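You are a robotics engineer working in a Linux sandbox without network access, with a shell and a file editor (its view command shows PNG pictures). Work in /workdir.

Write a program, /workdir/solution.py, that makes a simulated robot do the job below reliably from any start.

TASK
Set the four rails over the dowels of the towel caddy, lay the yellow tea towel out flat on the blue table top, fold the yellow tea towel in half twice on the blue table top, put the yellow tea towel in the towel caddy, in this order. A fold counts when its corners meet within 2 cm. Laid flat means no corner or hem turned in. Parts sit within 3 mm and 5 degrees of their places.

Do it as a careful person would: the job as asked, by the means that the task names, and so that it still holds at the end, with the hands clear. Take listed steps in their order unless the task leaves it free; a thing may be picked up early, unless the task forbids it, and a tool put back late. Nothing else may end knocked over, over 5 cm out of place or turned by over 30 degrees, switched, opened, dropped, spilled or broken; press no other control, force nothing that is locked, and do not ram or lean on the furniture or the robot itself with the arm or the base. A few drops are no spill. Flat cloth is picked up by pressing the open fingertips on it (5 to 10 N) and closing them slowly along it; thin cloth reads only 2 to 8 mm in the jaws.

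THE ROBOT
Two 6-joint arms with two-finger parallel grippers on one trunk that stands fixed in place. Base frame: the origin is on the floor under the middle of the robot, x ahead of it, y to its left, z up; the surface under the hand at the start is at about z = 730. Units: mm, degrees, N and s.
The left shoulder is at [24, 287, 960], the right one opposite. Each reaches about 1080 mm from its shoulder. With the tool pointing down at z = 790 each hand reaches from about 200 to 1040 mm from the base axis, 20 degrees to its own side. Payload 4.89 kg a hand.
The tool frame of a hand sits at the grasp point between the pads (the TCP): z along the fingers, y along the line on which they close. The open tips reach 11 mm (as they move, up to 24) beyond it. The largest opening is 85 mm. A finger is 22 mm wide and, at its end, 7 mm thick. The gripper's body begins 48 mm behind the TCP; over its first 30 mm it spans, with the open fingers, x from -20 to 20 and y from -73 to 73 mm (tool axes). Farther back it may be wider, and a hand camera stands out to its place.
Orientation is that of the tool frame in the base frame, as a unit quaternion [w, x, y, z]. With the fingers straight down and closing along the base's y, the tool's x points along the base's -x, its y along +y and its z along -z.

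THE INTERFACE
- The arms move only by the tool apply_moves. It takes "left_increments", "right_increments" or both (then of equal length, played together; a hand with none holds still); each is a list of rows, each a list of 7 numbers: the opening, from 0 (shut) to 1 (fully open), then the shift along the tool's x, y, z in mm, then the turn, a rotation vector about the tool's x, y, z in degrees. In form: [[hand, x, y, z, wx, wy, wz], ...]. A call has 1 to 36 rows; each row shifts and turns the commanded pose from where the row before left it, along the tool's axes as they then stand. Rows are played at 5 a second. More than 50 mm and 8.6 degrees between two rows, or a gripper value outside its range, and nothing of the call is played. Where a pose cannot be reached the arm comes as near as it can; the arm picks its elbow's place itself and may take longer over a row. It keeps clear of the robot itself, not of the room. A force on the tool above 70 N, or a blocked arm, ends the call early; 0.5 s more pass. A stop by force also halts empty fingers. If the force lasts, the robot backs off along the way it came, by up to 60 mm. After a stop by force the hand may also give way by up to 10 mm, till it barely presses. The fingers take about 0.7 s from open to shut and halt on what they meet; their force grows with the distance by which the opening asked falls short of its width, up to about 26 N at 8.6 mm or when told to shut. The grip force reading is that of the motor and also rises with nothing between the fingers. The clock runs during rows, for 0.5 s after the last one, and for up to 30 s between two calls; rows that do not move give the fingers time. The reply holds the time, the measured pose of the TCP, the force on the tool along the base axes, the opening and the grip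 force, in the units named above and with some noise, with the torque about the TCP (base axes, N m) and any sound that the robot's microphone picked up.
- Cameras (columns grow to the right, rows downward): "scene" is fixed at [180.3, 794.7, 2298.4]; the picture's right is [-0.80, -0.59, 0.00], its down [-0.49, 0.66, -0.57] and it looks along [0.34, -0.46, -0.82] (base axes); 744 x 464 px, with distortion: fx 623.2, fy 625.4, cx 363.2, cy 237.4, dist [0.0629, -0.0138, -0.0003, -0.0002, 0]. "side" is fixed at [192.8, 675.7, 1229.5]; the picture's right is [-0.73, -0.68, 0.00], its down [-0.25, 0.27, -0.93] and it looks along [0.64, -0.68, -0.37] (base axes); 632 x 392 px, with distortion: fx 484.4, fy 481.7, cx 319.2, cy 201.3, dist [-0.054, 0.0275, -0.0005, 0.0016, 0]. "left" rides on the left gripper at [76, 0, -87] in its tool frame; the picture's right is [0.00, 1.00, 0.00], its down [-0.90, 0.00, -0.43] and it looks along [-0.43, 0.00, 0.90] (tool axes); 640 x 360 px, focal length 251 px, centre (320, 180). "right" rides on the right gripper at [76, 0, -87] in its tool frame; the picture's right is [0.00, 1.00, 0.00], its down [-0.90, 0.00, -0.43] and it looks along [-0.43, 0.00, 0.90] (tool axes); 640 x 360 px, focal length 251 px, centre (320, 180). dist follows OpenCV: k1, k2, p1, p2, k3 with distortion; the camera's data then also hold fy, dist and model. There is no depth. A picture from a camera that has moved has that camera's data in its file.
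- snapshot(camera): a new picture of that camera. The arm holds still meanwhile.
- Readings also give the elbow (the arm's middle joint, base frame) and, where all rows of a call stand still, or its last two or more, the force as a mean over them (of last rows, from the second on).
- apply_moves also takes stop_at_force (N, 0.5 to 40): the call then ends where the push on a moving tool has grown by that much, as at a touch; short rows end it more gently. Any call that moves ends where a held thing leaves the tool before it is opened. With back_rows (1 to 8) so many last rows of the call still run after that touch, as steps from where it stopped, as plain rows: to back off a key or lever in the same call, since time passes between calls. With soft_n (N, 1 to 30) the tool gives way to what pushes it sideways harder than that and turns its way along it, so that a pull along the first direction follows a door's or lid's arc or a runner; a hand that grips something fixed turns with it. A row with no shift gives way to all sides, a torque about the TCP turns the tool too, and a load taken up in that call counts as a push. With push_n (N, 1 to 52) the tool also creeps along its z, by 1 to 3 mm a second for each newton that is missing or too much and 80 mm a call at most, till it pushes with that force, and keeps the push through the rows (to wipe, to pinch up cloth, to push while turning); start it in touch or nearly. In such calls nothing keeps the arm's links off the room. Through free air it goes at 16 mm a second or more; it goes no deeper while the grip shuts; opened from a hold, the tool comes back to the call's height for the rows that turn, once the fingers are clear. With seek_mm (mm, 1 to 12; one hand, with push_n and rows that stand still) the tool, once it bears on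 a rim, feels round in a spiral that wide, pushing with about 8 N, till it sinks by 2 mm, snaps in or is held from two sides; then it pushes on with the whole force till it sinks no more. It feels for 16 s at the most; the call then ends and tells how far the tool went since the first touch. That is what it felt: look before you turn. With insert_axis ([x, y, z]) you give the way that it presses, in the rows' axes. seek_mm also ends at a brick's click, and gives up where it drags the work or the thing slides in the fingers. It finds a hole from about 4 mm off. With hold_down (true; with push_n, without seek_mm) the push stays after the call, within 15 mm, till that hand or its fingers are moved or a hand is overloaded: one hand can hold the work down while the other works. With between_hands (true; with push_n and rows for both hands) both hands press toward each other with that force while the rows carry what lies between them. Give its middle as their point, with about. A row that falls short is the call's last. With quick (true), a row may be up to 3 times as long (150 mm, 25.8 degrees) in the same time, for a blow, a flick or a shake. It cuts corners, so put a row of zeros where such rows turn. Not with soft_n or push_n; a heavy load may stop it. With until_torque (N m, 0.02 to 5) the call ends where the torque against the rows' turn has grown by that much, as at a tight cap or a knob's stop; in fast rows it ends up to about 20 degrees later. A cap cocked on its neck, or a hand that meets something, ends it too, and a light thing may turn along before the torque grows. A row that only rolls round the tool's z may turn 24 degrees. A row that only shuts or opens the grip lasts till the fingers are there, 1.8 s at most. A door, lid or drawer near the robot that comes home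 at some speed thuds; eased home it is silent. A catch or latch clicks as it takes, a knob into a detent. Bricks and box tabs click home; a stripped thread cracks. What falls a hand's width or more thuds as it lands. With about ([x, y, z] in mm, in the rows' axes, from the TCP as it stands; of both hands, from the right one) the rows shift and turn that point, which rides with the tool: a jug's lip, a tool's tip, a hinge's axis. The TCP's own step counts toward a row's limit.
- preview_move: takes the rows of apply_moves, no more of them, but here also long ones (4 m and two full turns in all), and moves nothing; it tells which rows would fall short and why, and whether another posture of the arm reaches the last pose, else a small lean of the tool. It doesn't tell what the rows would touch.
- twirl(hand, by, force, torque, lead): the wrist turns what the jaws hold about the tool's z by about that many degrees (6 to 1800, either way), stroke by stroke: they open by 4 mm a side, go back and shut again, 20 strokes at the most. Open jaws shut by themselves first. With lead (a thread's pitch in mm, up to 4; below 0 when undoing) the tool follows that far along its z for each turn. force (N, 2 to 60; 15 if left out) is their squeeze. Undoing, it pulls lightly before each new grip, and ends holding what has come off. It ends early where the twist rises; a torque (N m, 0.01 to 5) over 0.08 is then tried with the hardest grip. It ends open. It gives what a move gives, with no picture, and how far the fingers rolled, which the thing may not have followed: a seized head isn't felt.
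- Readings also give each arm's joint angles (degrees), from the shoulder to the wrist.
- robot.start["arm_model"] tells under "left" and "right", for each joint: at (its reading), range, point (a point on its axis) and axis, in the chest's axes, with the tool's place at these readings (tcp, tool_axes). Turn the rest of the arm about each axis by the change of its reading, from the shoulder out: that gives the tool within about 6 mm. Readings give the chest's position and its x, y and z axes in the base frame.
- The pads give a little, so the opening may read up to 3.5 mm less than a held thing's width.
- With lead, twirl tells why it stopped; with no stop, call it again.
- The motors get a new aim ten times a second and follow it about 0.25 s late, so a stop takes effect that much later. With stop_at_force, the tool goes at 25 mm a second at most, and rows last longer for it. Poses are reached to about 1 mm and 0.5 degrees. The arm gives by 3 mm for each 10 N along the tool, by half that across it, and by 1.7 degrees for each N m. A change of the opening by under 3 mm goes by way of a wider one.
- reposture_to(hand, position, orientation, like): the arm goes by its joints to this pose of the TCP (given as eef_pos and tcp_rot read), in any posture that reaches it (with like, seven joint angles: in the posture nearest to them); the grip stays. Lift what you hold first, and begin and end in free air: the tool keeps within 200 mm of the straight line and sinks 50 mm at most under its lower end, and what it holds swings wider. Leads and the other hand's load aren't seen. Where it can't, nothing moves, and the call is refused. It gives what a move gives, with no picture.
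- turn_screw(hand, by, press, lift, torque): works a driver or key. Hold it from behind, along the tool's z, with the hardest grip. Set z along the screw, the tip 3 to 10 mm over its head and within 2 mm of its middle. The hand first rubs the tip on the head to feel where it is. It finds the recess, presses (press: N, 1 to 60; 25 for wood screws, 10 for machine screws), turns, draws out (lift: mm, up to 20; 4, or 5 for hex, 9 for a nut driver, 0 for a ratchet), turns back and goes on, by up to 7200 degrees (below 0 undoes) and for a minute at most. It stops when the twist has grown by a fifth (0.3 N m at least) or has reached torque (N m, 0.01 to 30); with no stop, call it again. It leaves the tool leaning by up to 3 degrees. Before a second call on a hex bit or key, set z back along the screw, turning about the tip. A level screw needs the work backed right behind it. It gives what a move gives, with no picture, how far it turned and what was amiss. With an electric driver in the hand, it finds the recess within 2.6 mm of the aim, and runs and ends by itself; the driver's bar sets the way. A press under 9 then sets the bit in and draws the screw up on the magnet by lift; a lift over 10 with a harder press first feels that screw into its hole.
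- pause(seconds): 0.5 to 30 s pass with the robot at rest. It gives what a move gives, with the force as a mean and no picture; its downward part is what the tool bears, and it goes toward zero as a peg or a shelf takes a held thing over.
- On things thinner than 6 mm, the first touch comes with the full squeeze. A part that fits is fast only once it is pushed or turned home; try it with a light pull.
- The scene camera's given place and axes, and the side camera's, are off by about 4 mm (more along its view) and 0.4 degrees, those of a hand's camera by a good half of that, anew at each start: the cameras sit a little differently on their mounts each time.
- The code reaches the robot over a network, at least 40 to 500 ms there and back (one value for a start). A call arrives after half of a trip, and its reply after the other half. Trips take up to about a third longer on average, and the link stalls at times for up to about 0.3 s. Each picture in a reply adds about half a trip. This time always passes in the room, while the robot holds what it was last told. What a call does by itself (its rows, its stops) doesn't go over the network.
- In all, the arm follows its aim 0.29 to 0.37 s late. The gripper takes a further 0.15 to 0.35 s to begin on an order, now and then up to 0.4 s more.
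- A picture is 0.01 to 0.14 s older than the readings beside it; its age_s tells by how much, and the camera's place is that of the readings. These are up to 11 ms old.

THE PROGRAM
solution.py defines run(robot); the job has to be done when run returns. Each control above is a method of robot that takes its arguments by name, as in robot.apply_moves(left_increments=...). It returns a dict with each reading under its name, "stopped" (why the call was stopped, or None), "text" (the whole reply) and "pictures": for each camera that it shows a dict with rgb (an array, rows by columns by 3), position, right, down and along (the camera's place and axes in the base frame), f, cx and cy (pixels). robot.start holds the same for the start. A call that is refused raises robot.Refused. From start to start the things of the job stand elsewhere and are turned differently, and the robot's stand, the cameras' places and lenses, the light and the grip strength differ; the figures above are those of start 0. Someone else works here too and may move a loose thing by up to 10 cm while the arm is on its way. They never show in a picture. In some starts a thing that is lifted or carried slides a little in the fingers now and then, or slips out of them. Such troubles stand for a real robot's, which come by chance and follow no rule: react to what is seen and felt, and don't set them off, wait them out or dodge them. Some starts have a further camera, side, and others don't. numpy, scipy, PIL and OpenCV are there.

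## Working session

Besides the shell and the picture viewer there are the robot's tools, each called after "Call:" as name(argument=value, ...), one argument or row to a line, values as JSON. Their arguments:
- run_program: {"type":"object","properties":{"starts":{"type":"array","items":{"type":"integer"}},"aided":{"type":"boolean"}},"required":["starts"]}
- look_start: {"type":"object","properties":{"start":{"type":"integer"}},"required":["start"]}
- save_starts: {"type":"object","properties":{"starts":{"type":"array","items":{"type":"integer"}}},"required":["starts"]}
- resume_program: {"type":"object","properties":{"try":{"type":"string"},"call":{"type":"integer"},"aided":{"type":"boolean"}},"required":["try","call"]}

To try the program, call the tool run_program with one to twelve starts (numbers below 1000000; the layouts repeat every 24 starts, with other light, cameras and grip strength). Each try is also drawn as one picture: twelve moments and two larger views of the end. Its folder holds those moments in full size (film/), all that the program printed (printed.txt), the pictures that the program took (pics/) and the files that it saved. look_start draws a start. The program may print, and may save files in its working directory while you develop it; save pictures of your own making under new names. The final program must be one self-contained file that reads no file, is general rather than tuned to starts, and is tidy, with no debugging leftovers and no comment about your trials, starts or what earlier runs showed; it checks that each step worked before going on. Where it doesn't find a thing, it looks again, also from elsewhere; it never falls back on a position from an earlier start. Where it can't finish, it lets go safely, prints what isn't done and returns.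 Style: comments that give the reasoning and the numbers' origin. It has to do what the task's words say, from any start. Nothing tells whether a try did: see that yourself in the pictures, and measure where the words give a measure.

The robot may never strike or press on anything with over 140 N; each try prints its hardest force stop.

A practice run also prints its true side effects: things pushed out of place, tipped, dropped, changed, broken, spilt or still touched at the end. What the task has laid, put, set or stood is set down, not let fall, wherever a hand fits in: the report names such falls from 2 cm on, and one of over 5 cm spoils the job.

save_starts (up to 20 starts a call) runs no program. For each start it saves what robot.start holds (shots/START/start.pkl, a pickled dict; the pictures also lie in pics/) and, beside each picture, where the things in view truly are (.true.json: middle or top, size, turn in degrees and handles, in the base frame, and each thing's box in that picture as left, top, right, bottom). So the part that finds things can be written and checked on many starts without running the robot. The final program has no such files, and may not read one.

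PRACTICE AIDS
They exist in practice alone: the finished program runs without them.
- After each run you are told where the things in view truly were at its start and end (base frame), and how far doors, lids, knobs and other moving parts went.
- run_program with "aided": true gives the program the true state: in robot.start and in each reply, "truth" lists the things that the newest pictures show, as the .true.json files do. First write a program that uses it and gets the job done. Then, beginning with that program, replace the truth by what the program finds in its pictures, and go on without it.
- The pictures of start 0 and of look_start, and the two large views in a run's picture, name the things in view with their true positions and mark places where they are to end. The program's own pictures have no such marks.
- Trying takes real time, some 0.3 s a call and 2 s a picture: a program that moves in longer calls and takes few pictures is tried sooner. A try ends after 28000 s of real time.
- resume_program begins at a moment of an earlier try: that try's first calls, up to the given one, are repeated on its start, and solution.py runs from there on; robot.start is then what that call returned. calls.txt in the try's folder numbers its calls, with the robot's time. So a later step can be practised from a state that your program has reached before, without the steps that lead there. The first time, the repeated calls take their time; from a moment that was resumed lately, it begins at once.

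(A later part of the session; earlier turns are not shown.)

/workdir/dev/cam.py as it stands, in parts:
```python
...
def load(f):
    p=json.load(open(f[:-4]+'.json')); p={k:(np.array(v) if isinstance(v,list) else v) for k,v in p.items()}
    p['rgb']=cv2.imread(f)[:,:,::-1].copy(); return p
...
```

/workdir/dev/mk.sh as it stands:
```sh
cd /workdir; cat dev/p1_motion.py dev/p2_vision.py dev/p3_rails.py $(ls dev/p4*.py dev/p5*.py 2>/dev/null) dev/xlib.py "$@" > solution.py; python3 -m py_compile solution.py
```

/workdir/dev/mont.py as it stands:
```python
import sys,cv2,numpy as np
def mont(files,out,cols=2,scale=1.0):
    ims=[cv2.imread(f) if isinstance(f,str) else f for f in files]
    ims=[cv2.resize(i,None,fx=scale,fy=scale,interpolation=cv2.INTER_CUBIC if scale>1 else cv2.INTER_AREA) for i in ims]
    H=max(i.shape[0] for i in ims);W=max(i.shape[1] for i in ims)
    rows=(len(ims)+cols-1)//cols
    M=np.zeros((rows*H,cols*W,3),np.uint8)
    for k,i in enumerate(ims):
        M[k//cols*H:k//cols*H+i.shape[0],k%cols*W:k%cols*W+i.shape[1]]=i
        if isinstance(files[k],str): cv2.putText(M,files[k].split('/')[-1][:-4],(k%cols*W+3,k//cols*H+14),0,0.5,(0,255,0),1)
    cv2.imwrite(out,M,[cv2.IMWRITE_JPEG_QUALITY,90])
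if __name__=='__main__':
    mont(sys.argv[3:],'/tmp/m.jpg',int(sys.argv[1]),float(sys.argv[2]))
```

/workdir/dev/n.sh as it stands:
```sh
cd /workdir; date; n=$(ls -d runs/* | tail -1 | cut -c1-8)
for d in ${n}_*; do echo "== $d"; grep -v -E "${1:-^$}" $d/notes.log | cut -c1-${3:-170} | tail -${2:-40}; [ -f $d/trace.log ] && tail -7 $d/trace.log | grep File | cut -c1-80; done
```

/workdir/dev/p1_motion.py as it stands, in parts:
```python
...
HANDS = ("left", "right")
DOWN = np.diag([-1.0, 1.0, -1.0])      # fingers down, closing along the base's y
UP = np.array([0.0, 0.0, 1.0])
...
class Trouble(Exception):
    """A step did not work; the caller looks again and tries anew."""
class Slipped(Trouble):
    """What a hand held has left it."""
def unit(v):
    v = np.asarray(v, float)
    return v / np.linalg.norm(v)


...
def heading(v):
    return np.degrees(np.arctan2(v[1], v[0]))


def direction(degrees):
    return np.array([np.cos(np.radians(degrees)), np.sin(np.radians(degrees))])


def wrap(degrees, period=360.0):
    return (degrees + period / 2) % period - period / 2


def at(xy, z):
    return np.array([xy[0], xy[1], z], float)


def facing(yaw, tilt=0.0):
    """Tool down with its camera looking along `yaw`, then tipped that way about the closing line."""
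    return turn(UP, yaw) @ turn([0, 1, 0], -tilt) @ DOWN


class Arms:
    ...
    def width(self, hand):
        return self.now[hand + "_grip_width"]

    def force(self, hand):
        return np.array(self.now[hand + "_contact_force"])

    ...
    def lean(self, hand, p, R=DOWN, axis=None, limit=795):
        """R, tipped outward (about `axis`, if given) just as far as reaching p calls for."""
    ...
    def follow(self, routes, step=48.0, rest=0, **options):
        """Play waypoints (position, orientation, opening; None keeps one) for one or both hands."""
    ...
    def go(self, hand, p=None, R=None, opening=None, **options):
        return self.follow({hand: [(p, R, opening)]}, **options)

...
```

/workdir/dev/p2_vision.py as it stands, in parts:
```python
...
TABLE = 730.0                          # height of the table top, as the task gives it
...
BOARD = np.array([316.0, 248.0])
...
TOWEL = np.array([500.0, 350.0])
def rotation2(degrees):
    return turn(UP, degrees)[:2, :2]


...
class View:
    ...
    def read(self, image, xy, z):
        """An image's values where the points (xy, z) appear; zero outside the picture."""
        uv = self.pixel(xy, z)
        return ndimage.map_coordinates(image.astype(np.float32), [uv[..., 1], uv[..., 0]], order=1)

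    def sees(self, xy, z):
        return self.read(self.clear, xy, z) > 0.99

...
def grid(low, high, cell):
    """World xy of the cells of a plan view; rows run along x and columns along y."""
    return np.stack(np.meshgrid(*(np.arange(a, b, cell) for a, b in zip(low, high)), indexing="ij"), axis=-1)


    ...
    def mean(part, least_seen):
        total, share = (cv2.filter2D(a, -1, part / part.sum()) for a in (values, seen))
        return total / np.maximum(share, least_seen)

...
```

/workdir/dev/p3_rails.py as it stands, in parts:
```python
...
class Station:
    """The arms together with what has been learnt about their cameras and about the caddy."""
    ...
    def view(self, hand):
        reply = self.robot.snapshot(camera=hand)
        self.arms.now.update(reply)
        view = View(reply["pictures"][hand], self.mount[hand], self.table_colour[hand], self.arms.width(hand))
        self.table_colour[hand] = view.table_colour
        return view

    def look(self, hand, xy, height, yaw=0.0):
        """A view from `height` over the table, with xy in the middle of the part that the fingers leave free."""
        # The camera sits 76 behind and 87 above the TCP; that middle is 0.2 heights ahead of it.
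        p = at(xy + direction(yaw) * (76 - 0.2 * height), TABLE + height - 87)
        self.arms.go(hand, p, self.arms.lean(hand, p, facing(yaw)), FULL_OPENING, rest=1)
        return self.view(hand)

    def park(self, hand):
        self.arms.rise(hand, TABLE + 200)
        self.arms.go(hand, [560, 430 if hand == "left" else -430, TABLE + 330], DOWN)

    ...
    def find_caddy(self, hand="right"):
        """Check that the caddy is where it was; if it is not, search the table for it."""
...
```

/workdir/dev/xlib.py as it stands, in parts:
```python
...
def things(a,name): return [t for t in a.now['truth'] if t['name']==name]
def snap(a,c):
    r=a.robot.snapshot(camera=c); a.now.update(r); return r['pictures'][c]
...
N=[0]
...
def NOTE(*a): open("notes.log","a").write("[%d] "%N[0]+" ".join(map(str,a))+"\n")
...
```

View /tmp/m.jpg

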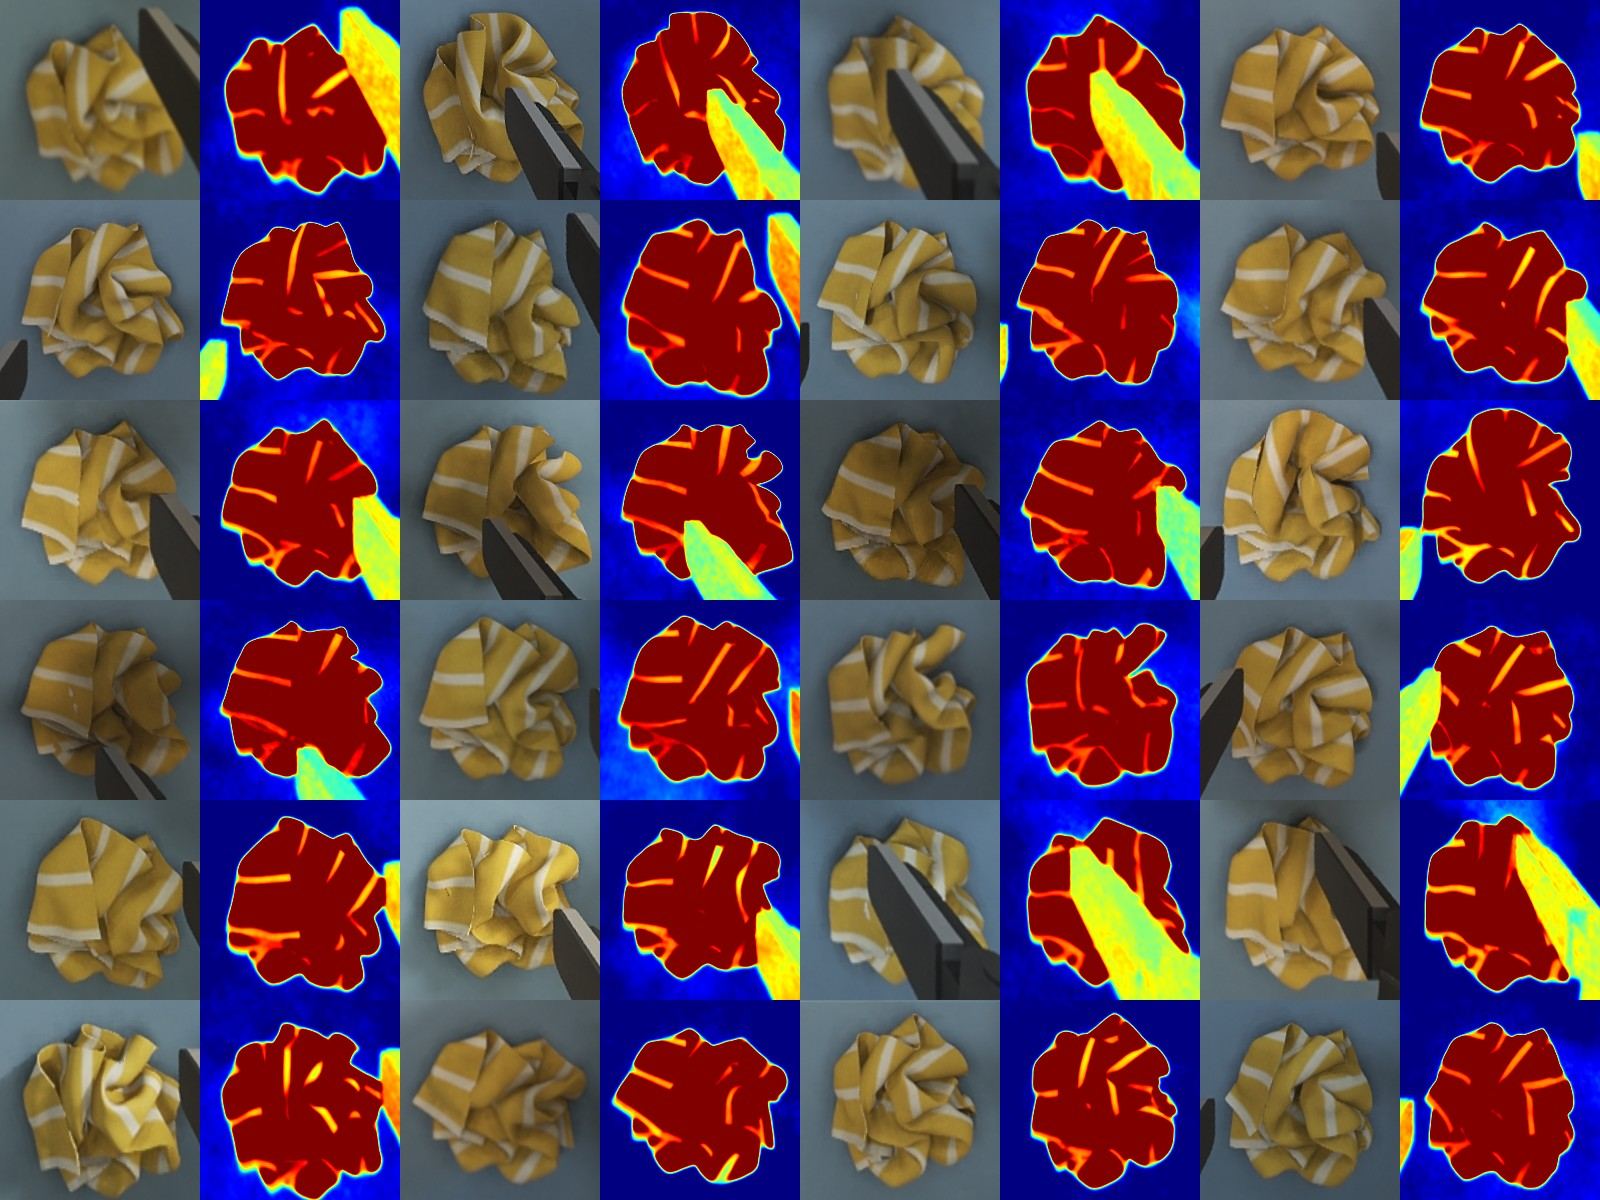

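```bash
cd /workdir; python3 - <<'E'
import pickle
s=pickle.load(open('shots/0/start.pkl','rb'))
for h in ('left','right'):
    m=s['arm_model'][h]; js=m['joints'] if isinstance(m,dict) and 'joints' in m else m
    print([(j['at'],j['range']) for j in js] if isinstance(js,list) else js.keys())
import json
for k in range(24):
    T=json.load(open('shots/%d/pics/000_scene.true.json'%k)); T=T if isinstance(T,list) else T['things']
    print(k,[int(t['top'][1]) for t in T if t['name']=='towel caddy' and 'top' in t],end='; ')
E
cat > dev/p4_outline.py <<'E'


# ---------------------------------------------------------------- seeing the towel

Corner = collections.namedtuple("Corner", "tip inward")


def largest_part(mask, weight=None):
    labels, count = ndimage.label(mask)
    sizes = ndimage.sum(mask if weight is None else weight, labels, np.arange(1, count + 1))
    return labels == 1 + np.argmax(sizes) if count else mask


def table_edges(view, middle):
    """x of the blue top's near edge and y of its left end."""
    plan = grid(middle - [400, 300], middle + [250, 520], 2.0)
    blue = (view.read(view.redness + view.yellowness, plan, TABLE) < 0.2) & view.sees(plan, TABLE)
    blue = largest_part(ndimage.binary_opening(blue, iterations=3))
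    if blue.mean() < 0.2:
        raise Trouble("the blue table top is not to be seen")
    near = np.where(blue, plan[..., 0], np.inf).min(0)[blue.any(0)]
    left = np.where(blue, plan[..., 1], -np.inf).max(1)[blue.any(1)]
    return np.percentile(near, 30), np.percentile(left, 70)


class Outline:
    """The towel as one view shows it, drawn on the plane at height z."""

    CELL = 1.5

    def __init__(self, view, low, high, blue_low, blue_high, z=TABLE + 3):
        self.plan = plan = grid(low, high, self.CELL)
        self.seen = view.sees(plan, z)
        self.yellowness, redness, self.light = (view.read(a, plan, z) for a in (view.yellowness, view.redness, view.light))
        # Over the blue top, whatever is not blue and lies beside the yellow is towel: its stripes are white.
        # Elsewhere only the yellow itself tells it from wood, floor and paper.
        on_blue = ((plan > blue_low) & (plan < blue_high)).all(-1)
        yellow = self.seen & (self.yellowness > np.where(on_blue, 0.5, 0.72)) & (redness > 0.1)
        yellow = ndimage.binary_opening(yellow, iterations=2)
        beside = ndimage.distance_transform_edt(~yellow) * self.CELL < 22
        white = self.seen & on_blue & beside & (self.yellowness + redness > 0.27) & (self.light + redness > 0.25)
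        bridged = ndimage.distance_transform_edt(~beside | (ndimage.distance_transform_edt(~yellow) * self.CELL > 12)) == 0
        bridged = ndimage.distance_transform_edt(bridged) * self.CELL > 12
        mask = ndimage.binary_opening(yellow | white | (bridged & ~on_blue), iterations=1)
        self.mask = ndimage.binary_fill_holes(largest_part(mask, yellow))
        self.points = plan[self.mask]
        self.area = len(self.points) * self.CELL ** 2
        self.whole = not (ndimage.binary_dilation(self.mask, iterations=3) & ~self.seen).any()
        self.rim = plan[self.mask & ~ndimage.binary_erosion(self.mask)]

    def corner(self, outward):
        """The tip that stands out farthest this way, and the way in from it."""
        tip = self.rim[np.argmax(self.rim @ outward)]
        near = self.points[np.linalg.norm(self.points - tip, axis=1) < 55]
        return Corner(tip, unit(near.mean(0) - tip))

    def lengthwise(self, xy, radius):
        """Heading of the towel's long hems around xy: they cross the stripes."""
        inside = ndimage.binary_erosion(self.mask, iterations=4) & (np.linalg.norm(self.plan - xy, axis=-1) < radius)
        dx, dy = (ndimage.gaussian_filter(self.yellowness, 1.5, order=o)[inside] for o in ((1, 0), (0, 1)))
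        return np.degrees(np.angle(np.sum((dx + 1j * dy) ** 2))) / 2

    def box(self):
        """Middle, heading of the longer side, and (length, width) of the smallest rectangle around it."""
        middle, size, angle = cv2.minAreaRect(self.rim.astype(np.float32))
        return np.array(middle), angle + (90 if size[1] > size[0] else 0), np.sort(size)[::-1]
E
cat > dev/p5_towel.py <<'E'


# ---------------------------------------------------------------- handling the towel

TIPS = 24.0                            # the shut fingertips end this far beyond the TCP
BITE = 22.0                            # a corner is pinched this far in from its tip
TOWARD = {"left": -90.0, "right": 90.0}          # the yaw at which a hand's camera looks at the other hand


class Cloth:
    """Looking at the towel, pinching it and smoothing it. Places are those of the fingertips."""

    def __init__(self, station):
        self.station, self.arms = station, station.arms
        caddy = station.caddy
        self.right = caddy[1] + np.abs(rotation2(caddy[2])[1]) @ BOARD / 2
        middle = np.array([caddy[0], self.right + 320])
        self.near, self.left = table_edges(station.look("left", middle, 600), middle)
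        NOTE("table", self.near, self.right, self.left)

    def outline(self, view):
        o = Outline(view, (self.near - 90, self.right - 300), (self.near + 530, self.left + 200),
                    (self.near + 3, self.right + 12), (self.near + 520, self.left - 6))
        SHOW(view, o)
        return o

    def survey(self):
        """The whole towel, seen by the left hand."""
        middle = np.array([self.near + 190, (self.right + self.left) / 2])
        for offset, height in (((0, 0), 600), ((80, 0), 680), ((0, -280), 640), ((-60, 200), 640)):
            outline = self.outline(self.station.look("left", middle + offset, height))
            if outline.area > 0.06 * TOWEL.prod() and outline.whole:
                return outline
        raise Trouble("the towel is not to be seen")

    def reach(self, hand, xy, height, R, axis=None):
        """The waypoint that puts the fingertips `height` over the table at xy, leaning R if it must."""
        tips = at(xy, TABLE + height)
        R = self.arms.lean(hand, tips - TIPS * R[:, 2], R, axis)
        return tips - TIPS * R[:, 2], R

    def tips(self, hand):
        p, R = self.arms.aim[hand]
        return p + TIPS * R[:, 2] - TABLE * UP

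    def carry(self, step=30, **routes):
        """Move what the hands hold through waypoints (xy, height, orientation)."""
        self.arms.follow({h: [self.reach(h, *w) for w in route] for h, route in routes.items()}, step=step)
        self.check_hold(*routes)

    def check_hold(self, *hands):
        # Shut on nothing the jaws read under 0.8 mm, on a single layer's pleat over 2.
        if min(self.arms.width(h) for h in hands) < 1.3:
            raise Slipped("the towel is not in the fingers")

    def pinch(self, hand, xy, yaw, opening=45.0, over=70):
        """Press the open fingertips on the cloth and shut them slowly along it."""
        arms = self.arms
        # Both fingers must touch, so the hand may lean about the closing line only.
        p, R = self.reach(hand, xy, 0, facing(yaw), axis=facing(yaw)[:, 1])
        arms.follow({hand: [(at(p, max(p[2] + over, min(arms.aim[hand][0][2], p[2] + 140))), R, opening), (p + over * UP,)]})
        arms.go(hand, p - 20 * UP, step=6, stop_at_force=4)
        down = [float(v) for v in R.T @ -UP]
        arms.follow({hand: [(None, None, opening * k / 3) for k in (3, 2, 1, 0)]}, push_n=7, insert_axis=down)
        arms.go(hand, arms.aim[hand][0] + 12 * UP, R)
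        NOTE("pinch", hand, np.round(xy), round(yaw), arms.width(hand))
        self.check_hold(hand)

    def let_go(self, *hands, away=(0, 0)):
        arms = self.arms
        arms.follow({h: [(None, None, 30.0), (arms.aim[h][0] + at(away, 0),), (arms.aim[h][0] + at(away, 110),)] for h in hands}, step=24)

    def smooth(self, xy, shift, hand="left"):
        """Press the shut fingers lightly on the cloth and draw it along."""
        arms = self.arms
        p, R = self.reach(hand, xy + shift, 0, DOWN)
        p = p - at(shift, 0)
        arms.follow({hand: [(p + 90 * UP, R, 0.0), (p + 25 * UP,)]})
        arms.go(hand, p - 15 * UP, step=6, stop_at_force=3)
        arms.go(hand, arms.aim[hand][0] + at(shift, 0), step=12, push_n=4, insert_axis=[float(v) for v in R.T @ -UP])
        arms.go(hand, arms.aim[hand][0] + 90 * UP)

    def stretch(self, span):
        """Part the hands until the cloth between them is taut; tells how far apart they got."""
        arms = self.arms
        apart = self.tips("left") - self.tips("right")
        shift = unit(apart) * (span - np.linalg.norm(apart)) / 2
        arms.follow({h: [(arms.aim[h][0] + s * shift,)] for h, s in zip(HANDS, (1, -1))}, step=5, stop_at_force=2.5)
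        self.check_hold(*HANDS)
        NOTE("stretch", span, np.linalg.norm(self.tips("left") - self.tips("right")).round(), arms.force("left"), arms.force("right"))
        return np.linalg.norm(self.tips("left") - self.tips("right"))


class Spreader:
    """Finds two corners of a long hem by letting the towel hang: its lowest point is always a corner."""

    def __init__(self, cloth):
        self.cloth, self.arms, self.station = cloth, cloth.arms, cloth.station
        self.lane = cloth.near + 140           # the x along which the hanging towel is trailed out

    def take(self, hand, corner, yaw=None):
        yaw = wrap(heading(corner.inward) + 90, 180) if yaw is None else yaw
        self.cloth.pinch(hand, corner.tip + BITE * corner.inward, yaw)

    def trail(self, y, height):
        """Lift the left hand's pinch until all hangs free, then sink toward the left so that it trails."""
        cloth = self.cloth
        start = cloth.tips("left")[:2]
        top = np.array([self.lane, cloth.right + 70])
        cloth.carry(left=[(start, 250, DOWN), ((start + top) / 2, 560, DOWN), (top, 630, DOWN)], step=40)
        cloth.carry(left=[(top + [0, 20], 575, DOWN), ((self.lane, y), height, DOWN)])

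    def run(self):
        cloth, arms = self.cloth, self.arms
        outline = cloth.survey()
        middle = outline.points.mean(0)
        self.take("left", outline.corner(direction(-90)))
        self.trail(cloth.left - 30, 15)
        cloth.let_go("left")
        self.take("left", cloth.survey().corner(direction(-90)))
        TRUTH("A")
        self.trail(cloth.right + 400, 320)
        tail = cloth.outline(self.station.look("right", np.array([self.lane, cloth.right + 70]), 330))
        corner = tail.corner(direction(-90))
        long_hem = wrap(tail.lengthwise(corner.tip, 90) - heading(corner.inward), 180)
        yaw = heading(corner.inward) + 90 * np.sign(long_hem)
        NOTE("tail", corner.tip, round(heading(corner.inward)), round(long_hem))
        if yaw > 90: arms.go("right", R=facing(90))
        self.take("right", corner, yaw)
        TRUTH("C")
        R = {h: facing(TOWARD[h], 30) for h in HANDS}

        def both(x, y, span, *heights):
            return {h: [((x, y + s * span / 2), z, R[h])] for h, s, z in zip(HANDS, (1, -1), heights * 2)}

        y = cloth.right + 230
        cloth.carry(**both(self.lane, y, 300, 330))
        cloth.carry(**both(self.lane + 60, y, 440, 380))
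        span = cloth.stretch(590)
        SNAP()
        if span < 520:
            raise Trouble("the hands do not hold opposite corners")
        cloth.carry(**both(cloth.near + 280, y, span - 20, 290))
        cloth.carry(**both(cloth.near + 10, y, span - 30, 15, 90))
        cloth.let_go("left")
        flaps = cloth.outline(self.station.look("left", np.array([cloth.near + 190, y + 100]), 480))
        corner = flaps.corner(direction(28))
        self.take("left", corner, heading(corner.inward) + 90)
        TRUTH("B")
        y = max(cloth.left - 320, (cloth.left + cloth.right) / 2 - 20)
        cloth.carry(**both(self.lane + 20, y - 60, 330, 300))
        cloth.carry(**both(self.lane + 60, y, 400, 420))
        span = cloth.stretch(490)
        SNAP()
        if span < 430:
            raise Trouble("the hands do not hold the two ends of a long hem")
        span -= 12
        cloth.carry(**both(cloth.near + 285, y, span, 380))
        cloth.carry(**both(cloth.near + 275, y, span, 335))
        cloth.carry(**both(cloth.near + 130, y, span, 210))
        cloth.carry(**both(cloth.near - 45, y, span, 5))
        cloth.let_go(*HANDS, away=(-40, 0))
        self.station.park("right")
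E
cat >> dev/xlib.py <<'E'
ST=[None]
def SHOW(view,o):
    z=TABLE+3
    img=np.stack([view.read(view.rgb[...,k],o.plan,z) for k in (2,1,0)],-1).astype(np.uint8)
    img[o.mask & ~ndimage.binary_erosion(o.mask)]=(0,0,255)
    cv2.imwrite("o%04d.png"%N[0],img[::-1,::-1])
def TRUTH(tag,cam=None):
    a=ST[0].arms
    if 'truth' not in a.now: return
    if cam: snap(a,cam)
    t=things(a,'yellow tea towel')
    if not t: return NOTE('TRUE',tag,'unseen')
    t=t[0]; C=np.array(t['own_corners'])
    NOTE('TRUE',tag,str(C.astype(int).tolist()).replace(' ',''),t['lies_open'],t['top_z'],[round(np.linalg.norm(C[i]-C[i-1])) for i in range(4)])
    return C
def SNAP():
    a=ST[0].arms; snap(a,'side' if 'side' in a.robot.start['pictures'] else 'scene')
def begin(robot):
    st=Station(robot); ST[0]=st
    st.park('left'); st.find_caddy(); st.park('right'); return st
E
cat > dev/ex19.py <<'E'
def main(robot):
    st=begin(robot); c=Cloth(st)
    Spreader(c).run()
    o=c.survey(); TRUTH('laid')
    for k in range(2):
        for d in (45,-45):
            t=o.corner(direction(d)); c.smooth(t.tip+45*t.inward, direction(d*0.5)*35)
        o=c.survey(); TRUTH('smoothed')
E
sh dev/mk.sh dev/ex19.py
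```

```text
dict_keys(['at', 'range', 'point', 'axis', 'slides', 'tcp', 'tool_axes'])
dict_keys(['at', 'range', 'point', 'axis', 'slides', 'tcp', 'tool_axes'])
0 [-125]; 1 [-25]; 2 [-25]; 3 [-25]; 4 [-125]; 5 [-25]; 6 [-125]; 7 [-125]; 8 [-25]; 9 [-125]; 10 [-25]; 11 [-225]; 12 [-25]; 13 [-125]; 14 [-75]; 15 [-225]; 16 [-125]; 17 [-125]; 18 [-25]; 19 [-25]; 20 [-225]; 21 [-125]; 22 [-25]; 23 [-125]; 
```

Call:
run_program(
  starts=[2,3,4,5,6,7],
  aided=true,
)

```text
start 2: the program ran to its end; ended at 72 s after 28 calls; force stops 0; side effects: tc towel is still touched; picture: runs/025_start2/film.png
truly, at the start (base frame, mm): caddy rail middle [828.0, -200.0, 750.0], turned -1.0 degrees; caddy rail middle [716.0, -438.0, 750.0], turned 167.0 degrees; caddy rail middle [762.0, -257.0, 750.0], turned -10.0 degrees; caddy rail middle [782.0, -336.0, 750.0], turned 168.0 degrees; yellow tea towel middle [746.0, 408.0, 753.0], its own corners [[792.0, 498.0, 731.0], [849.0, 373.0, 732.0], [791.0, 370.0, 792.0], [696.0, 488.0, 734.0]], 22% lying open; blue table top top [860.0, 110.0, 730.0], turned -90.0 degrees; towel caddy top [785.0, -25.0, 742.0], turned -90.0 degrees; towel caddy middle [785.0, -25.0, 743.0], turned -90.0 degrees
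truly, at the end (base frame, mm): caddy rail middle [828.0, -200.0, 750.0], turned -1.0 degrees; caddy rail middle [716.0, -438.0, 750.0], turned 167.0 degrees; caddy rail middle [762.0, -257.0, 750.0], turned -10.0 degrees; caddy rail middle [782.0, -336.0, 750.0], turned 168.0 degrees; yellow tea towel middle [720.0, 419.0, 826.0], its own corners [[750.0, 502.0, 1045.0], [751.0, 357.0, 749.0], [718.0, 177.0, 735.0], [713.0, 389.0, 782.0]], 23% lying open; blue table top top [860.0, 110.0, 730.0], turned -90.0 degrees; towel caddy top [785.0, -25.0, 742.0], turned -90.0 degrees; towel caddy middle [785.0, -25.0, 743.0], turned -90.0 degrees; caddy leaflet middle [1045.0, -59.0, 870.0], turned -89.0 degrees
CRASH Trouble('right hand out of reach, approached as far as the arm can: row 11 (row 11: joint 3 at its end (1 is at the shoulder); short by 2.0 mm and 8.0 28

start 3: the program ran to its end; ended at 85 s after 31 calls; force stops 0; side effects: tc towel is still touched; picture: runs/025_start3/film.png
truly, at the start (base frame, mm): caddy rail middle [764.0, -191.0, 750.0], turned 4.0 degrees; caddy rail middle [722.0, -240.0, 750.0], turned 4.0 degrees; caddy rail middle [755.0, -308.0, 750.0], turned 2.0 degrees; caddy rail middle [826.0, -392.0, 750.0], turned 24.0 degrees; yellow tea towel middle [740.0, 403.0, 752.0], its own corners [[803.0, 478.0, 731.0], [820.0, 350.0, 732.0], [771.0, 357.0, 791.0], [727.0, 498.0, 736.0]], 21% lying open; blue table top top [860.0, 110.0, 730.0], turned -90.0 degrees; towel caddy top [785.0, -25.0, 742.0], turned -90.0 degrees; towel caddy middle [785.0, -25.0, 743.0], turned -90.0 degrees
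truly, at the end (base frame, mm): caddy rail middle [764.0, -191.0, 750.0], turned 4.0 degrees; caddy rail middle [722.0, -240.0, 750.0], turned 4.0 degrees; caddy rail middle [755.0, -308.0, 750.0], turned 2.0 degrees; caddy rail middle [826.0, -392.0, 750.0], turned 24.0 degrees; yellow tea towel middle [722.0, 426.0, 810.0], its own corners [[717.0, 494.0, 1021.0], [785.0, 312.0, 739.0], [736.0, 208.0, 731.0], [699.0, 405.0, 750.0]], 24% lying open; blue table top top [860.0, 110.0, 730.0], turned -90.0 degrees; towel caddy top [785.0, -25.0, 742.0], turned -90.0 degrees; towel caddy middle [785.0, -25.0, 743.0], turned -90.0 degrees; caddy leaflet middle [1044.0, -80.0, 870.0], turned -90.0 degrees
CRASH Slipped('stopped in row 1 (right hand): the held thing left the tool; the commanded pose is now the measured one') 31

start 4: the program ran to its end; ended at 153 s after 66 calls; force stops 0; side effects: tc towel on the floor; picture: runs/025_start4/film.png
truly, at the start (base frame, mm): caddy rail middle [730.0, -300.0, 750.0], turned -1.0 degrees; caddy rail middle [717.0, -342.0, 750.0], turned -2.0 degrees; caddy rail middle [775.0, -382.0, 750.0], turned 0.0 degrees; caddy rail middle [799.0, -450.0, 750.0], turned 9.0 degrees; yellow tea towel middle [811.0, 307.0, 754.0], its own corners [[887.0, 383.0, 731.0], [885.0, 245.0, 731.0], [824.0, 245.0, 803.0], [783.0, 405.0, 731.0]], 22% lying open; blue table top top [860.0, 10.0, 730.0], turned -90.0 degrees; towel caddy top [785.0, -125.0, 742.0], turned -90.0 degrees; towel caddy middle [785.0, -125.0, 743.0], turned -90.0 degrees
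truly, at the end (base frame, mm): caddy rail middle [730.0, -300.0, 750.0], turned -1.0 degrees; caddy rail middle [717.0, -342.0, 750.0], turned -2.0 degrees; caddy rail middle [775.0, -382.0, 750.0], turned 0.0 degrees; caddy rail middle [799.0, -450.0, 750.0], turned 9.0 degrees; yellow tea towel middle [502.0, 365.0, 9.0], its own corners [[482.0, 652.0, 7.0], [362.0, 261.0, 3.0], [614.0, 111.0, 1.0], [476.0, 376.0, 3.0]], 36% lying open; blue table top top [860.0, 10.0, 730.0], turned -90.0 degrees; towel caddy top [785.0, -125.0, 742.0], turned -90.0 degrees
CRASH Trouble('the towel is not to be seen') 66

start 5: the program ran to its end; ended at 87 s after 30 calls; force stops 0; side effects: tc towel is still touched; picture: runs/025_start5/film.png
truly, at the start (base frame, mm): caddy rail middle [771.0, -194.0, 750.0], turned -3.0 degrees; caddy rail middle [822.0, -276.0, 750.0], turned -8.0 degrees; caddy rail middle [709.0, -325.0, 750.0], turned -179.0 degrees; caddy rail middle [843.0, -412.0, 750.0], turned 25.0 degrees; yellow tea towel middle [841.0, 341.0, 753.0], its own corners [[927.0, 387.0, 731.0], [903.0, 262.0, 731.0], [837.0, 311.0, 803.0], [865.0, 443.0, 742.0]], 22% lying open; blue table top top [860.0, 110.0, 730.0], turned -90.0 degrees; towel caddy top [785.0, -25.0, 742.0], turned -90.0 degrees; towel caddy middle [785.0, -25.0, 743.0], turned -90.0 degrees
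truly, at the end (base frame, mm): caddy rail middle [771.0, -194.0, 750.0], turned -3.0 degrees; caddy rail middle [822.0, -276.0, 750.0], turned -8.0 degrees; caddy rail middle [709.0, -325.0, 750.0], turned -179.0 degrees; caddy rail middle [843.0, -412.0, 750.0], turned 25.0 degrees; yellow tea towel middle [742.0, 433.0, 829.0], its own corners [[685.0, 454.0, 1012.0], [745.0, 301.0, 731.0], [777.0, 242.0, 731.0], [756.0, 415.0, 819.0]], 17% lying open; blue table top top [860.0, 110.0, 730.0], turned -90.0 degrees; towel caddy top [785.0, -25.0, 742.0], turned -90.0 degrees; towel caddy middle [785.0, -25.0, 743.0], turned -90.0 degrees; caddy leaflet middle [1044.0, -80.0, 870.0], turned -90.0 degrees
CRASH Trouble('right hand out of reach, approached as far as the arm can: row 9 (row 9: joint 3 at its end (1 is at the shoulder); short by 2.0 mm and 8.0 d 30

start 6: the program ran to its end; ended at 92 s after 37 calls; force stops 0; side effects: tc towel is still touched; picture: runs/025_start6/film.png
truly, at the start (base frame, mm): caddy rail middle [724.0, -284.0, 750.0], turned 1.0 degrees; caddy rail middle [775.0, -337.0, 750.0], turned -6.0 degrees; caddy rail middle [831.0, -519.0, 750.0], turned -16.0 degrees; caddy rail middle [728.0, -422.0, 750.0], turned -179.0 degrees; yellow tea towel middle [826.0, 244.0, 753.0], its own corners [[912.0, 294.0, 731.0], [894.0, 168.0, 732.0], [830.0, 199.0, 795.0], [841.0, 345.0, 747.0]], 22% lying open; blue table top top [860.0, 10.0, 730.0], turned -90.0 degrees; towel caddy top [785.0, -125.0, 742.0], turned -90.0 degrees
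truly, at the end (base frame, mm): caddy rail middle [724.0, -284.0, 750.0], turned 1.0 degrees; caddy rail middle [775.0, -337.0, 750.0], turned -6.0 degrees; caddy rail middle [831.0, -519.0, 750.0], turned -16.0 degrees; caddy rail middle [728.0, -422.0, 750.0], turned -179.0 degrees; yellow tea towel middle [788.0, 184.0, 1062.0], its own corners [[785.0, 465.0, 1108.0], [826.0, 50.0, 1118.0], [817.0, 4.0, 1118.0], [782.0, 271.0, 869.0]], 14% lying open; blue table top top [860.0, 10.0, 730.0], turned -90.0 degrees; towel caddy top [785.0, -125.0, 742.0], turned -90.0 degrees; towel caddy middle [785.0, -125.0, 743.0], turned -90.0 degrees; caddy leaflet middle [1044.0, -180.0, 870.0], turned -90.0 degrees
CRASH Trouble('the hands do not hold opposite corners') 37

start 7: the program ran to its end; ended at 104 s after 36 calls; force stops 0; side effects: tc towel is still touched; picture: runs/025_start7/film.png
truly, at the start (base frame, mm): caddy rail middle [750.0, -297.0, 750.0], turned 0.0 degrees; caddy rail middle [737.0, -444.0, 750.0], turned -11.0 degrees; caddy rail middle [799.0, -368.0, 750.0], turned -1.0 degrees; caddy rail middle [776.0, -545.0, 750.0], turned 159.0 degrees; yellow tea towel middle [736.0, 253.0, 754.0], its own corners [[816.0, 306.0, 731.0], [786.0, 169.0, 734.0], [709.0, 203.0, 818.0], [745.0, 370.0, 737.0]], 21% lying open; blue table top top [860.0, 10.0, 730.0], turned -90.0 degrees; towel caddy top [785.0, -125.0, 742.0], turned -90.0 degrees; towel caddy middle [785.0, -125.0, 743.0], turned -90.0 degrees
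truly, at the end (base frame, mm): caddy rail middle [750.0, -297.0, 750.0], turned 0.0 degrees; caddy rail middle [737.0, -444.0, 750.0], turned -11.0 degrees; caddy rail middle [799.0, -368.0, 750.0], turned -1.0 degrees; caddy rail middle [776.0, -545.0, 750.0], turned 159.0 degrees; yellow tea towel middle [783.0, 215.0, 1022.0], its own corners [[756.0, 450.0, 881.0], [774.0, -10.0, 902.0], [791.0, -20.0, 1045.0], [781.0, 426.0, 1129.0]], 16% lying open; blue table top top [860.0, 10.0, 730.0], turned -90.0 degrees; towel caddy top [785.0, -125.0, 742.0], turned -90.0 degrees; towel caddy middle [785.0, -125.0, 743.0], turned -90.0 degrees; caddy leaflet middle [1044.0, -201.0, 870.0], turned -89.0 degrees
CRASH Trouble('the hands do not hold opposite corners') 36
```

```bash
cd /workdir; sh dev/n.sh "spot|fit" 20 150; python3 - <<'E'
import pickle
s=pickle.load(open('shots/0/start.pkl','rb'))
for h in ('left','right'): print(s['arm_model'][h]['range'])
E
tail -8 runs/025_start4/moves.log | cut -c1-150; ls runs/025_start4 runs/025_start4/pics
python3 dev/mont.py 6 0.5 $(for s in 2 3 5 6 7 4; do ls runs/025_start$s/o*.png | head -3; done) $(ls runs/025_start4/o*.png | tail -n +4 | head -2)
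```

```text
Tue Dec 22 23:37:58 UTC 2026
== runs/025_start2
[8] table 586.4088333591395 100.60652853110248 748.6065285311024
[14] pinch left [720. 320.] -13 2.4
[23] pinch left [750. 362.] -24 2.8
[23] TRUE A [[769,353,739],[718,431,759],[809,762,731],[629,437,731]] 0.36 784.0 [163, 95, 344, 372]
[27] tail [719.90883336 180.10652853] 68 52
  File "solution.py", line 140, in go
  File "solution.py", line 132, in follow
== runs/025_start3
[8] table 584.9908115297947 98.8791654704345 750.8791654704345
[14] pinch left [762. 303.] 20 2.4
[23] pinch left [737. 283.] 1 2.1
[23] TRUE A [[742,285,731],[731,454,754],[763,698,731],[617,300,731]] 0.38 764.0 [126, 171, 247, 424]
[27] tail [730.49081153 214.37916547] 88 -44
  File "solution.py", line 140, in go
  File "solution.py", line 134, in follow
== runs/025_start4
[10] table 584.7149165327949 -2.45076269504996 653.5492373049501
[16] pinch left [835. 212.] 17 2.2
[25] pinch left [761. 151.] -15 3.1
[25] TRUE A [[752,138,736],[814,407,731],[757,596,731],[613,222,731]] 0.41 766.0 [162, 276, 197, 401]
[29] tail [671.71491653  96.5492373 ] 68 51
[34] pinch right [680. 117.] 158 2.8
[34] TRUE C [[720,381,1040],[633,254,731],[712,99,745],[773,350,752]] 0.21 1057.0 [294, 345, 175, 258]
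[37] stretch 590 541.0 [-1.4 -3.3  1.1] [-0.3  2.3 -0.2]
[47] pinch left [603. 450.] -14 2.0
[47] TRUE B [[601,452,790],[787,75,731],[585,-61,809],[652,220,736]] 0.36 828.0 [244, 425, 256, 298]
[50] stretch 490 490.0 [ 0.8 -0.6 -0.9] [ 0.3  0.9 -0.3]
  File "solution.py", line 1042, in main
  File "solution.py", line 835, in survey
== runs/025_start5
[10] table 586.8930710005747 101.77932734050046 747.7793273405005
[16] pinch left [847. 242.] -1 1.8
[25] pinch left [641. 256.] -3 2.7
[25] TRUE A [[590,286,740],[714,531,731],[724,652,731],[704,243,735]] 0.33 772.0 [122, 275, 121, 410]
[29] tail [777.393071   244.27932734] 75 66
  File "solution.py", line 140, in go
  File "solution.py", line 132, in follow
== runs/025_start6
[10] table 584.716528301475 1.9846221732325233 649.9846221732325
[16] pinch left [825. 141.] 4 2.4
[25] pinch left [716. 180.] -1 1.6
[25] TRUE A [[720,179,739],[736,419,734],[698,644,735],[618,260,731]] 0.44 767.0 [130, 241, 228, 392]
[29] tail [725.7165283  111.48462217] 104 -24
[33] pinch right [721. 133.] 14 4.3
[33] TRUE C [[728,401,1046],[790,159,739],[724,114,750],[655,466,748]] 0.19 1056.0 [314, 396, 81, 359]
[36] stretch 590 478.0 [-0.3 -2.   0.1] [ 0.7  2.  -0.5]
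  File "solution.py", line 1041, in main
  File "solution.py", line 943, in run
== runs/025_start7
[8] table 584.2338461672279 -2.1116141284326204 645.8883858715674
[14] pinch left [742. 150.] 3 2.4
[23] pinch left [691. 173.] -9 3.0
[23] TRUE A [[686,202,731],[740,436,731],[776,556,731],[648,174,733]] 0.31 771.0 [47, 240, 125, 403]
[27] tail [609.73384617 192.88838587] 56 44
[32] pinch right [622. 211.] 146 2.9
[32] TRUE C [[779,432,797],[678,211,731],[693,205,731],[744,368,1017]] 0.19 1063.0 [232, 252, 16, 333]
[35] stretch 590 435.0 [-0.4 -1.3 -0.4] [0.2 0.3 0.6]
  File "solution.py", line 1041, in main
  File "solution.py", line 943, in run
[[-170.0, 170.0], [-95.0, 112.0], [0.0, 0.0], [2.0, 164.0], [-66.0, 273.0], [-170.0, 170.0], [-175.0, 175.0]]
[[-170.0, 170.0], [-95.0, 112.0], [0.0, 0.0], [2.0, 164.0], [-66.0, 273.0], [-170.0, 170.0], [-175.0, 175.0]]
left [499.7 584.5 865.8] [500.5, 583.7, 864.7] [-0.5, -0.1, -0.1] 30.2 0.1 137.3 56 
right [499.7  82.5 865.8] [500.4, 83.7, 865.6] [-0.5, 0.1, 0.2] 30.0 0.0 137.3 56 
right [499.7  82.5 930. ] [499.0, 83.5, 930.1] [0.4, 0.9, 0.5] 30.0 0.1 138.5 57 
right [ 560. -430. 1060.] [553.9, -428.2, 1063.2] [-0.5, -0.5, -0.6] 30.0 0.0 141.6 58 
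left [ 730.7  325.5 1243. ] [734.3, 322.9, 1242.0] [-0.5, -0.4, 0.7] 85.2 0.0 144.9 59 
left [ 794.7  325.5 1323. ] [797.6, 326.0, 1318.3] [-1.2, -0.2, 0.0] 85.2 0.0 146.8 61 
left [ 722.7   45.5 1283. ] [724.4, 40.1, 1282.1] [-0.5, 0.6, -0.2] 85.2 0.0 149.6 63 
left [ 662.7  525.5 1283. ] [661.9, 521.6, 1284.7] [0.4, 1.3, 0.7] 85.2 0.0 153.2 65 
runs/025_start4:
calls.txt
film
film.png
moves.log
notes.log
o0012.png
o0021.png
o0029.png
o0043.png
o0060.png
o0062.png
o0064.png
o0066.png
pics
printed.txt
solution.py
trace.log

runs/025_start4/pics:
000_left.json
000_left.png
000_right.json
000_right.png
000_scene.json
000_scene.png
000_side.json
000_side.png
005_right.json
005_right.png
007_right.json
007_right.png
013_left.json
013_left.png
015_left.json
015_left.png
029_left.json
029_left.png
040_right.json
040_right.png
052_side.json
052_side.png
059_left.json
059_left.png
070_side.json
070_side.png
081_left.json
081_left.png
083_left.json
083_left.png
086_left.json
086_left.png
088_left.json
088_left.png
```

View /tmp/m.jpg

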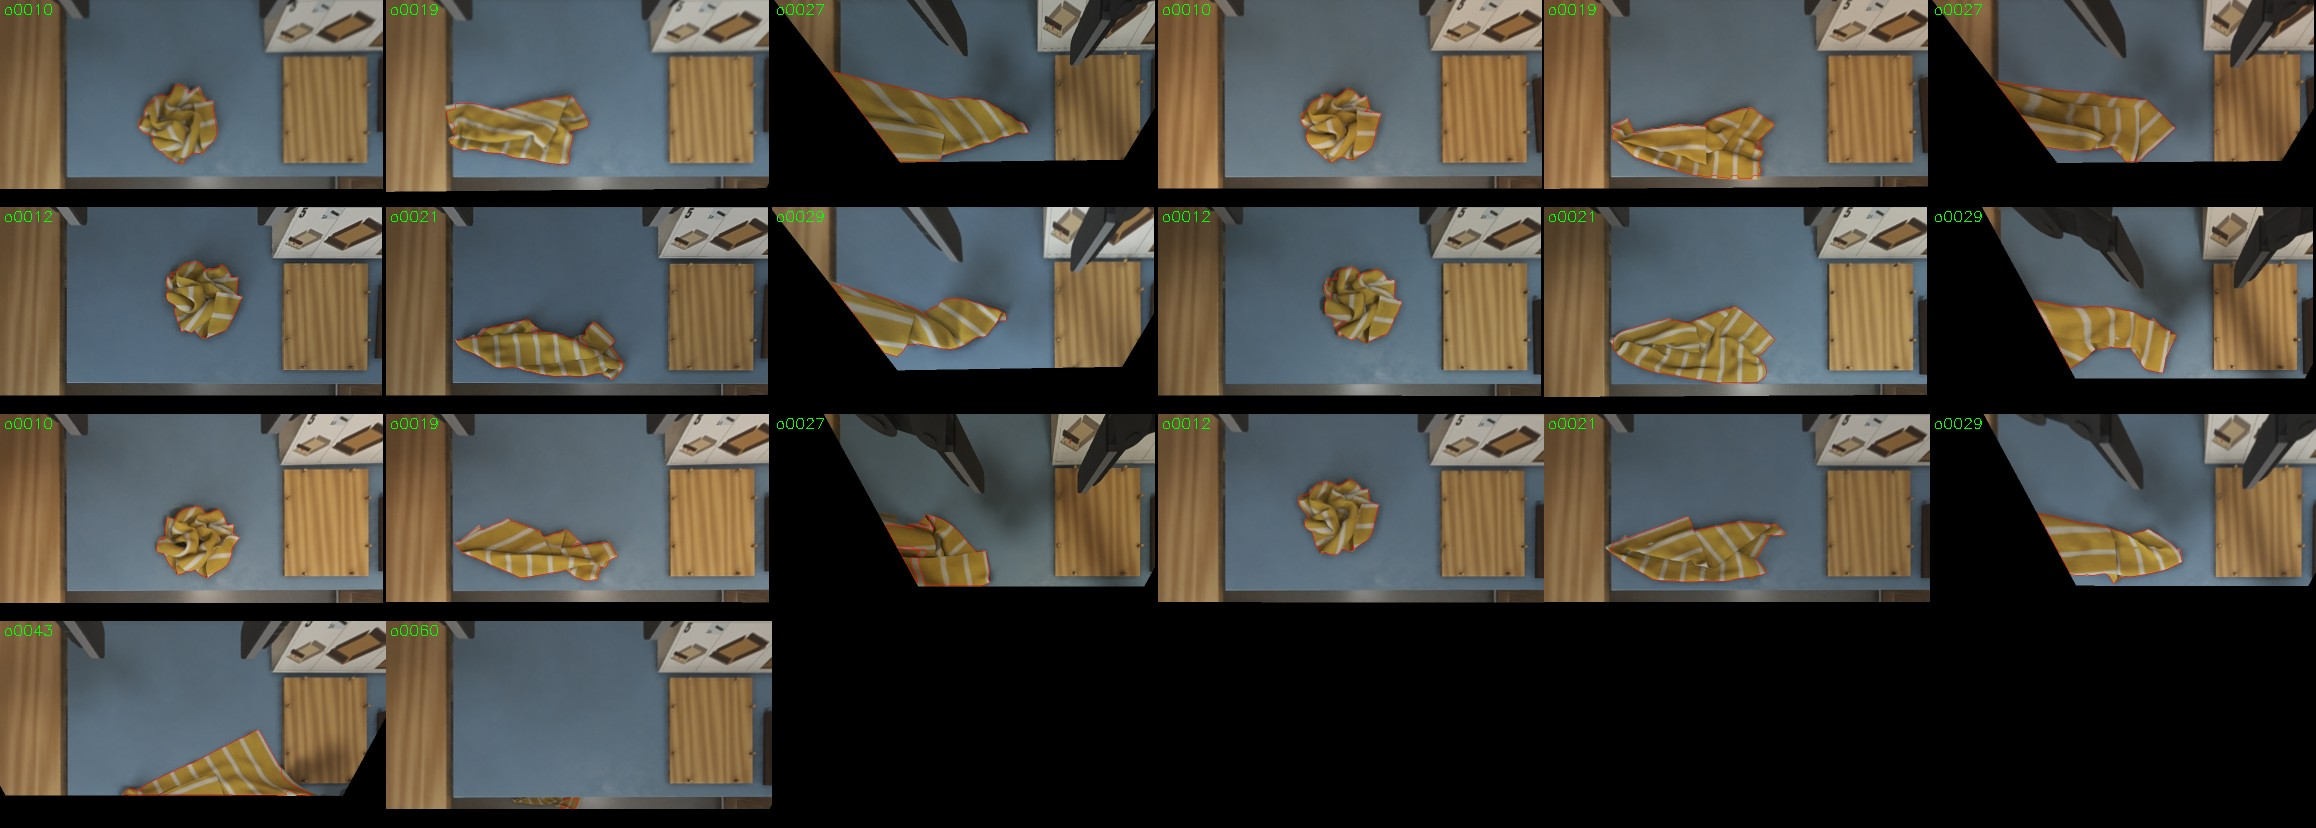

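```bash
cd /workdir; python3 dev/mont.py 3 0.75 runs/025_start4/pics/{040_right,052_side,059_left,070_side}.png $(ls runs/025_start6/pics/*.png | tail -1) $(ls runs/025_start7/pics/*.png | tail -1)
```

```text
(no output)
```

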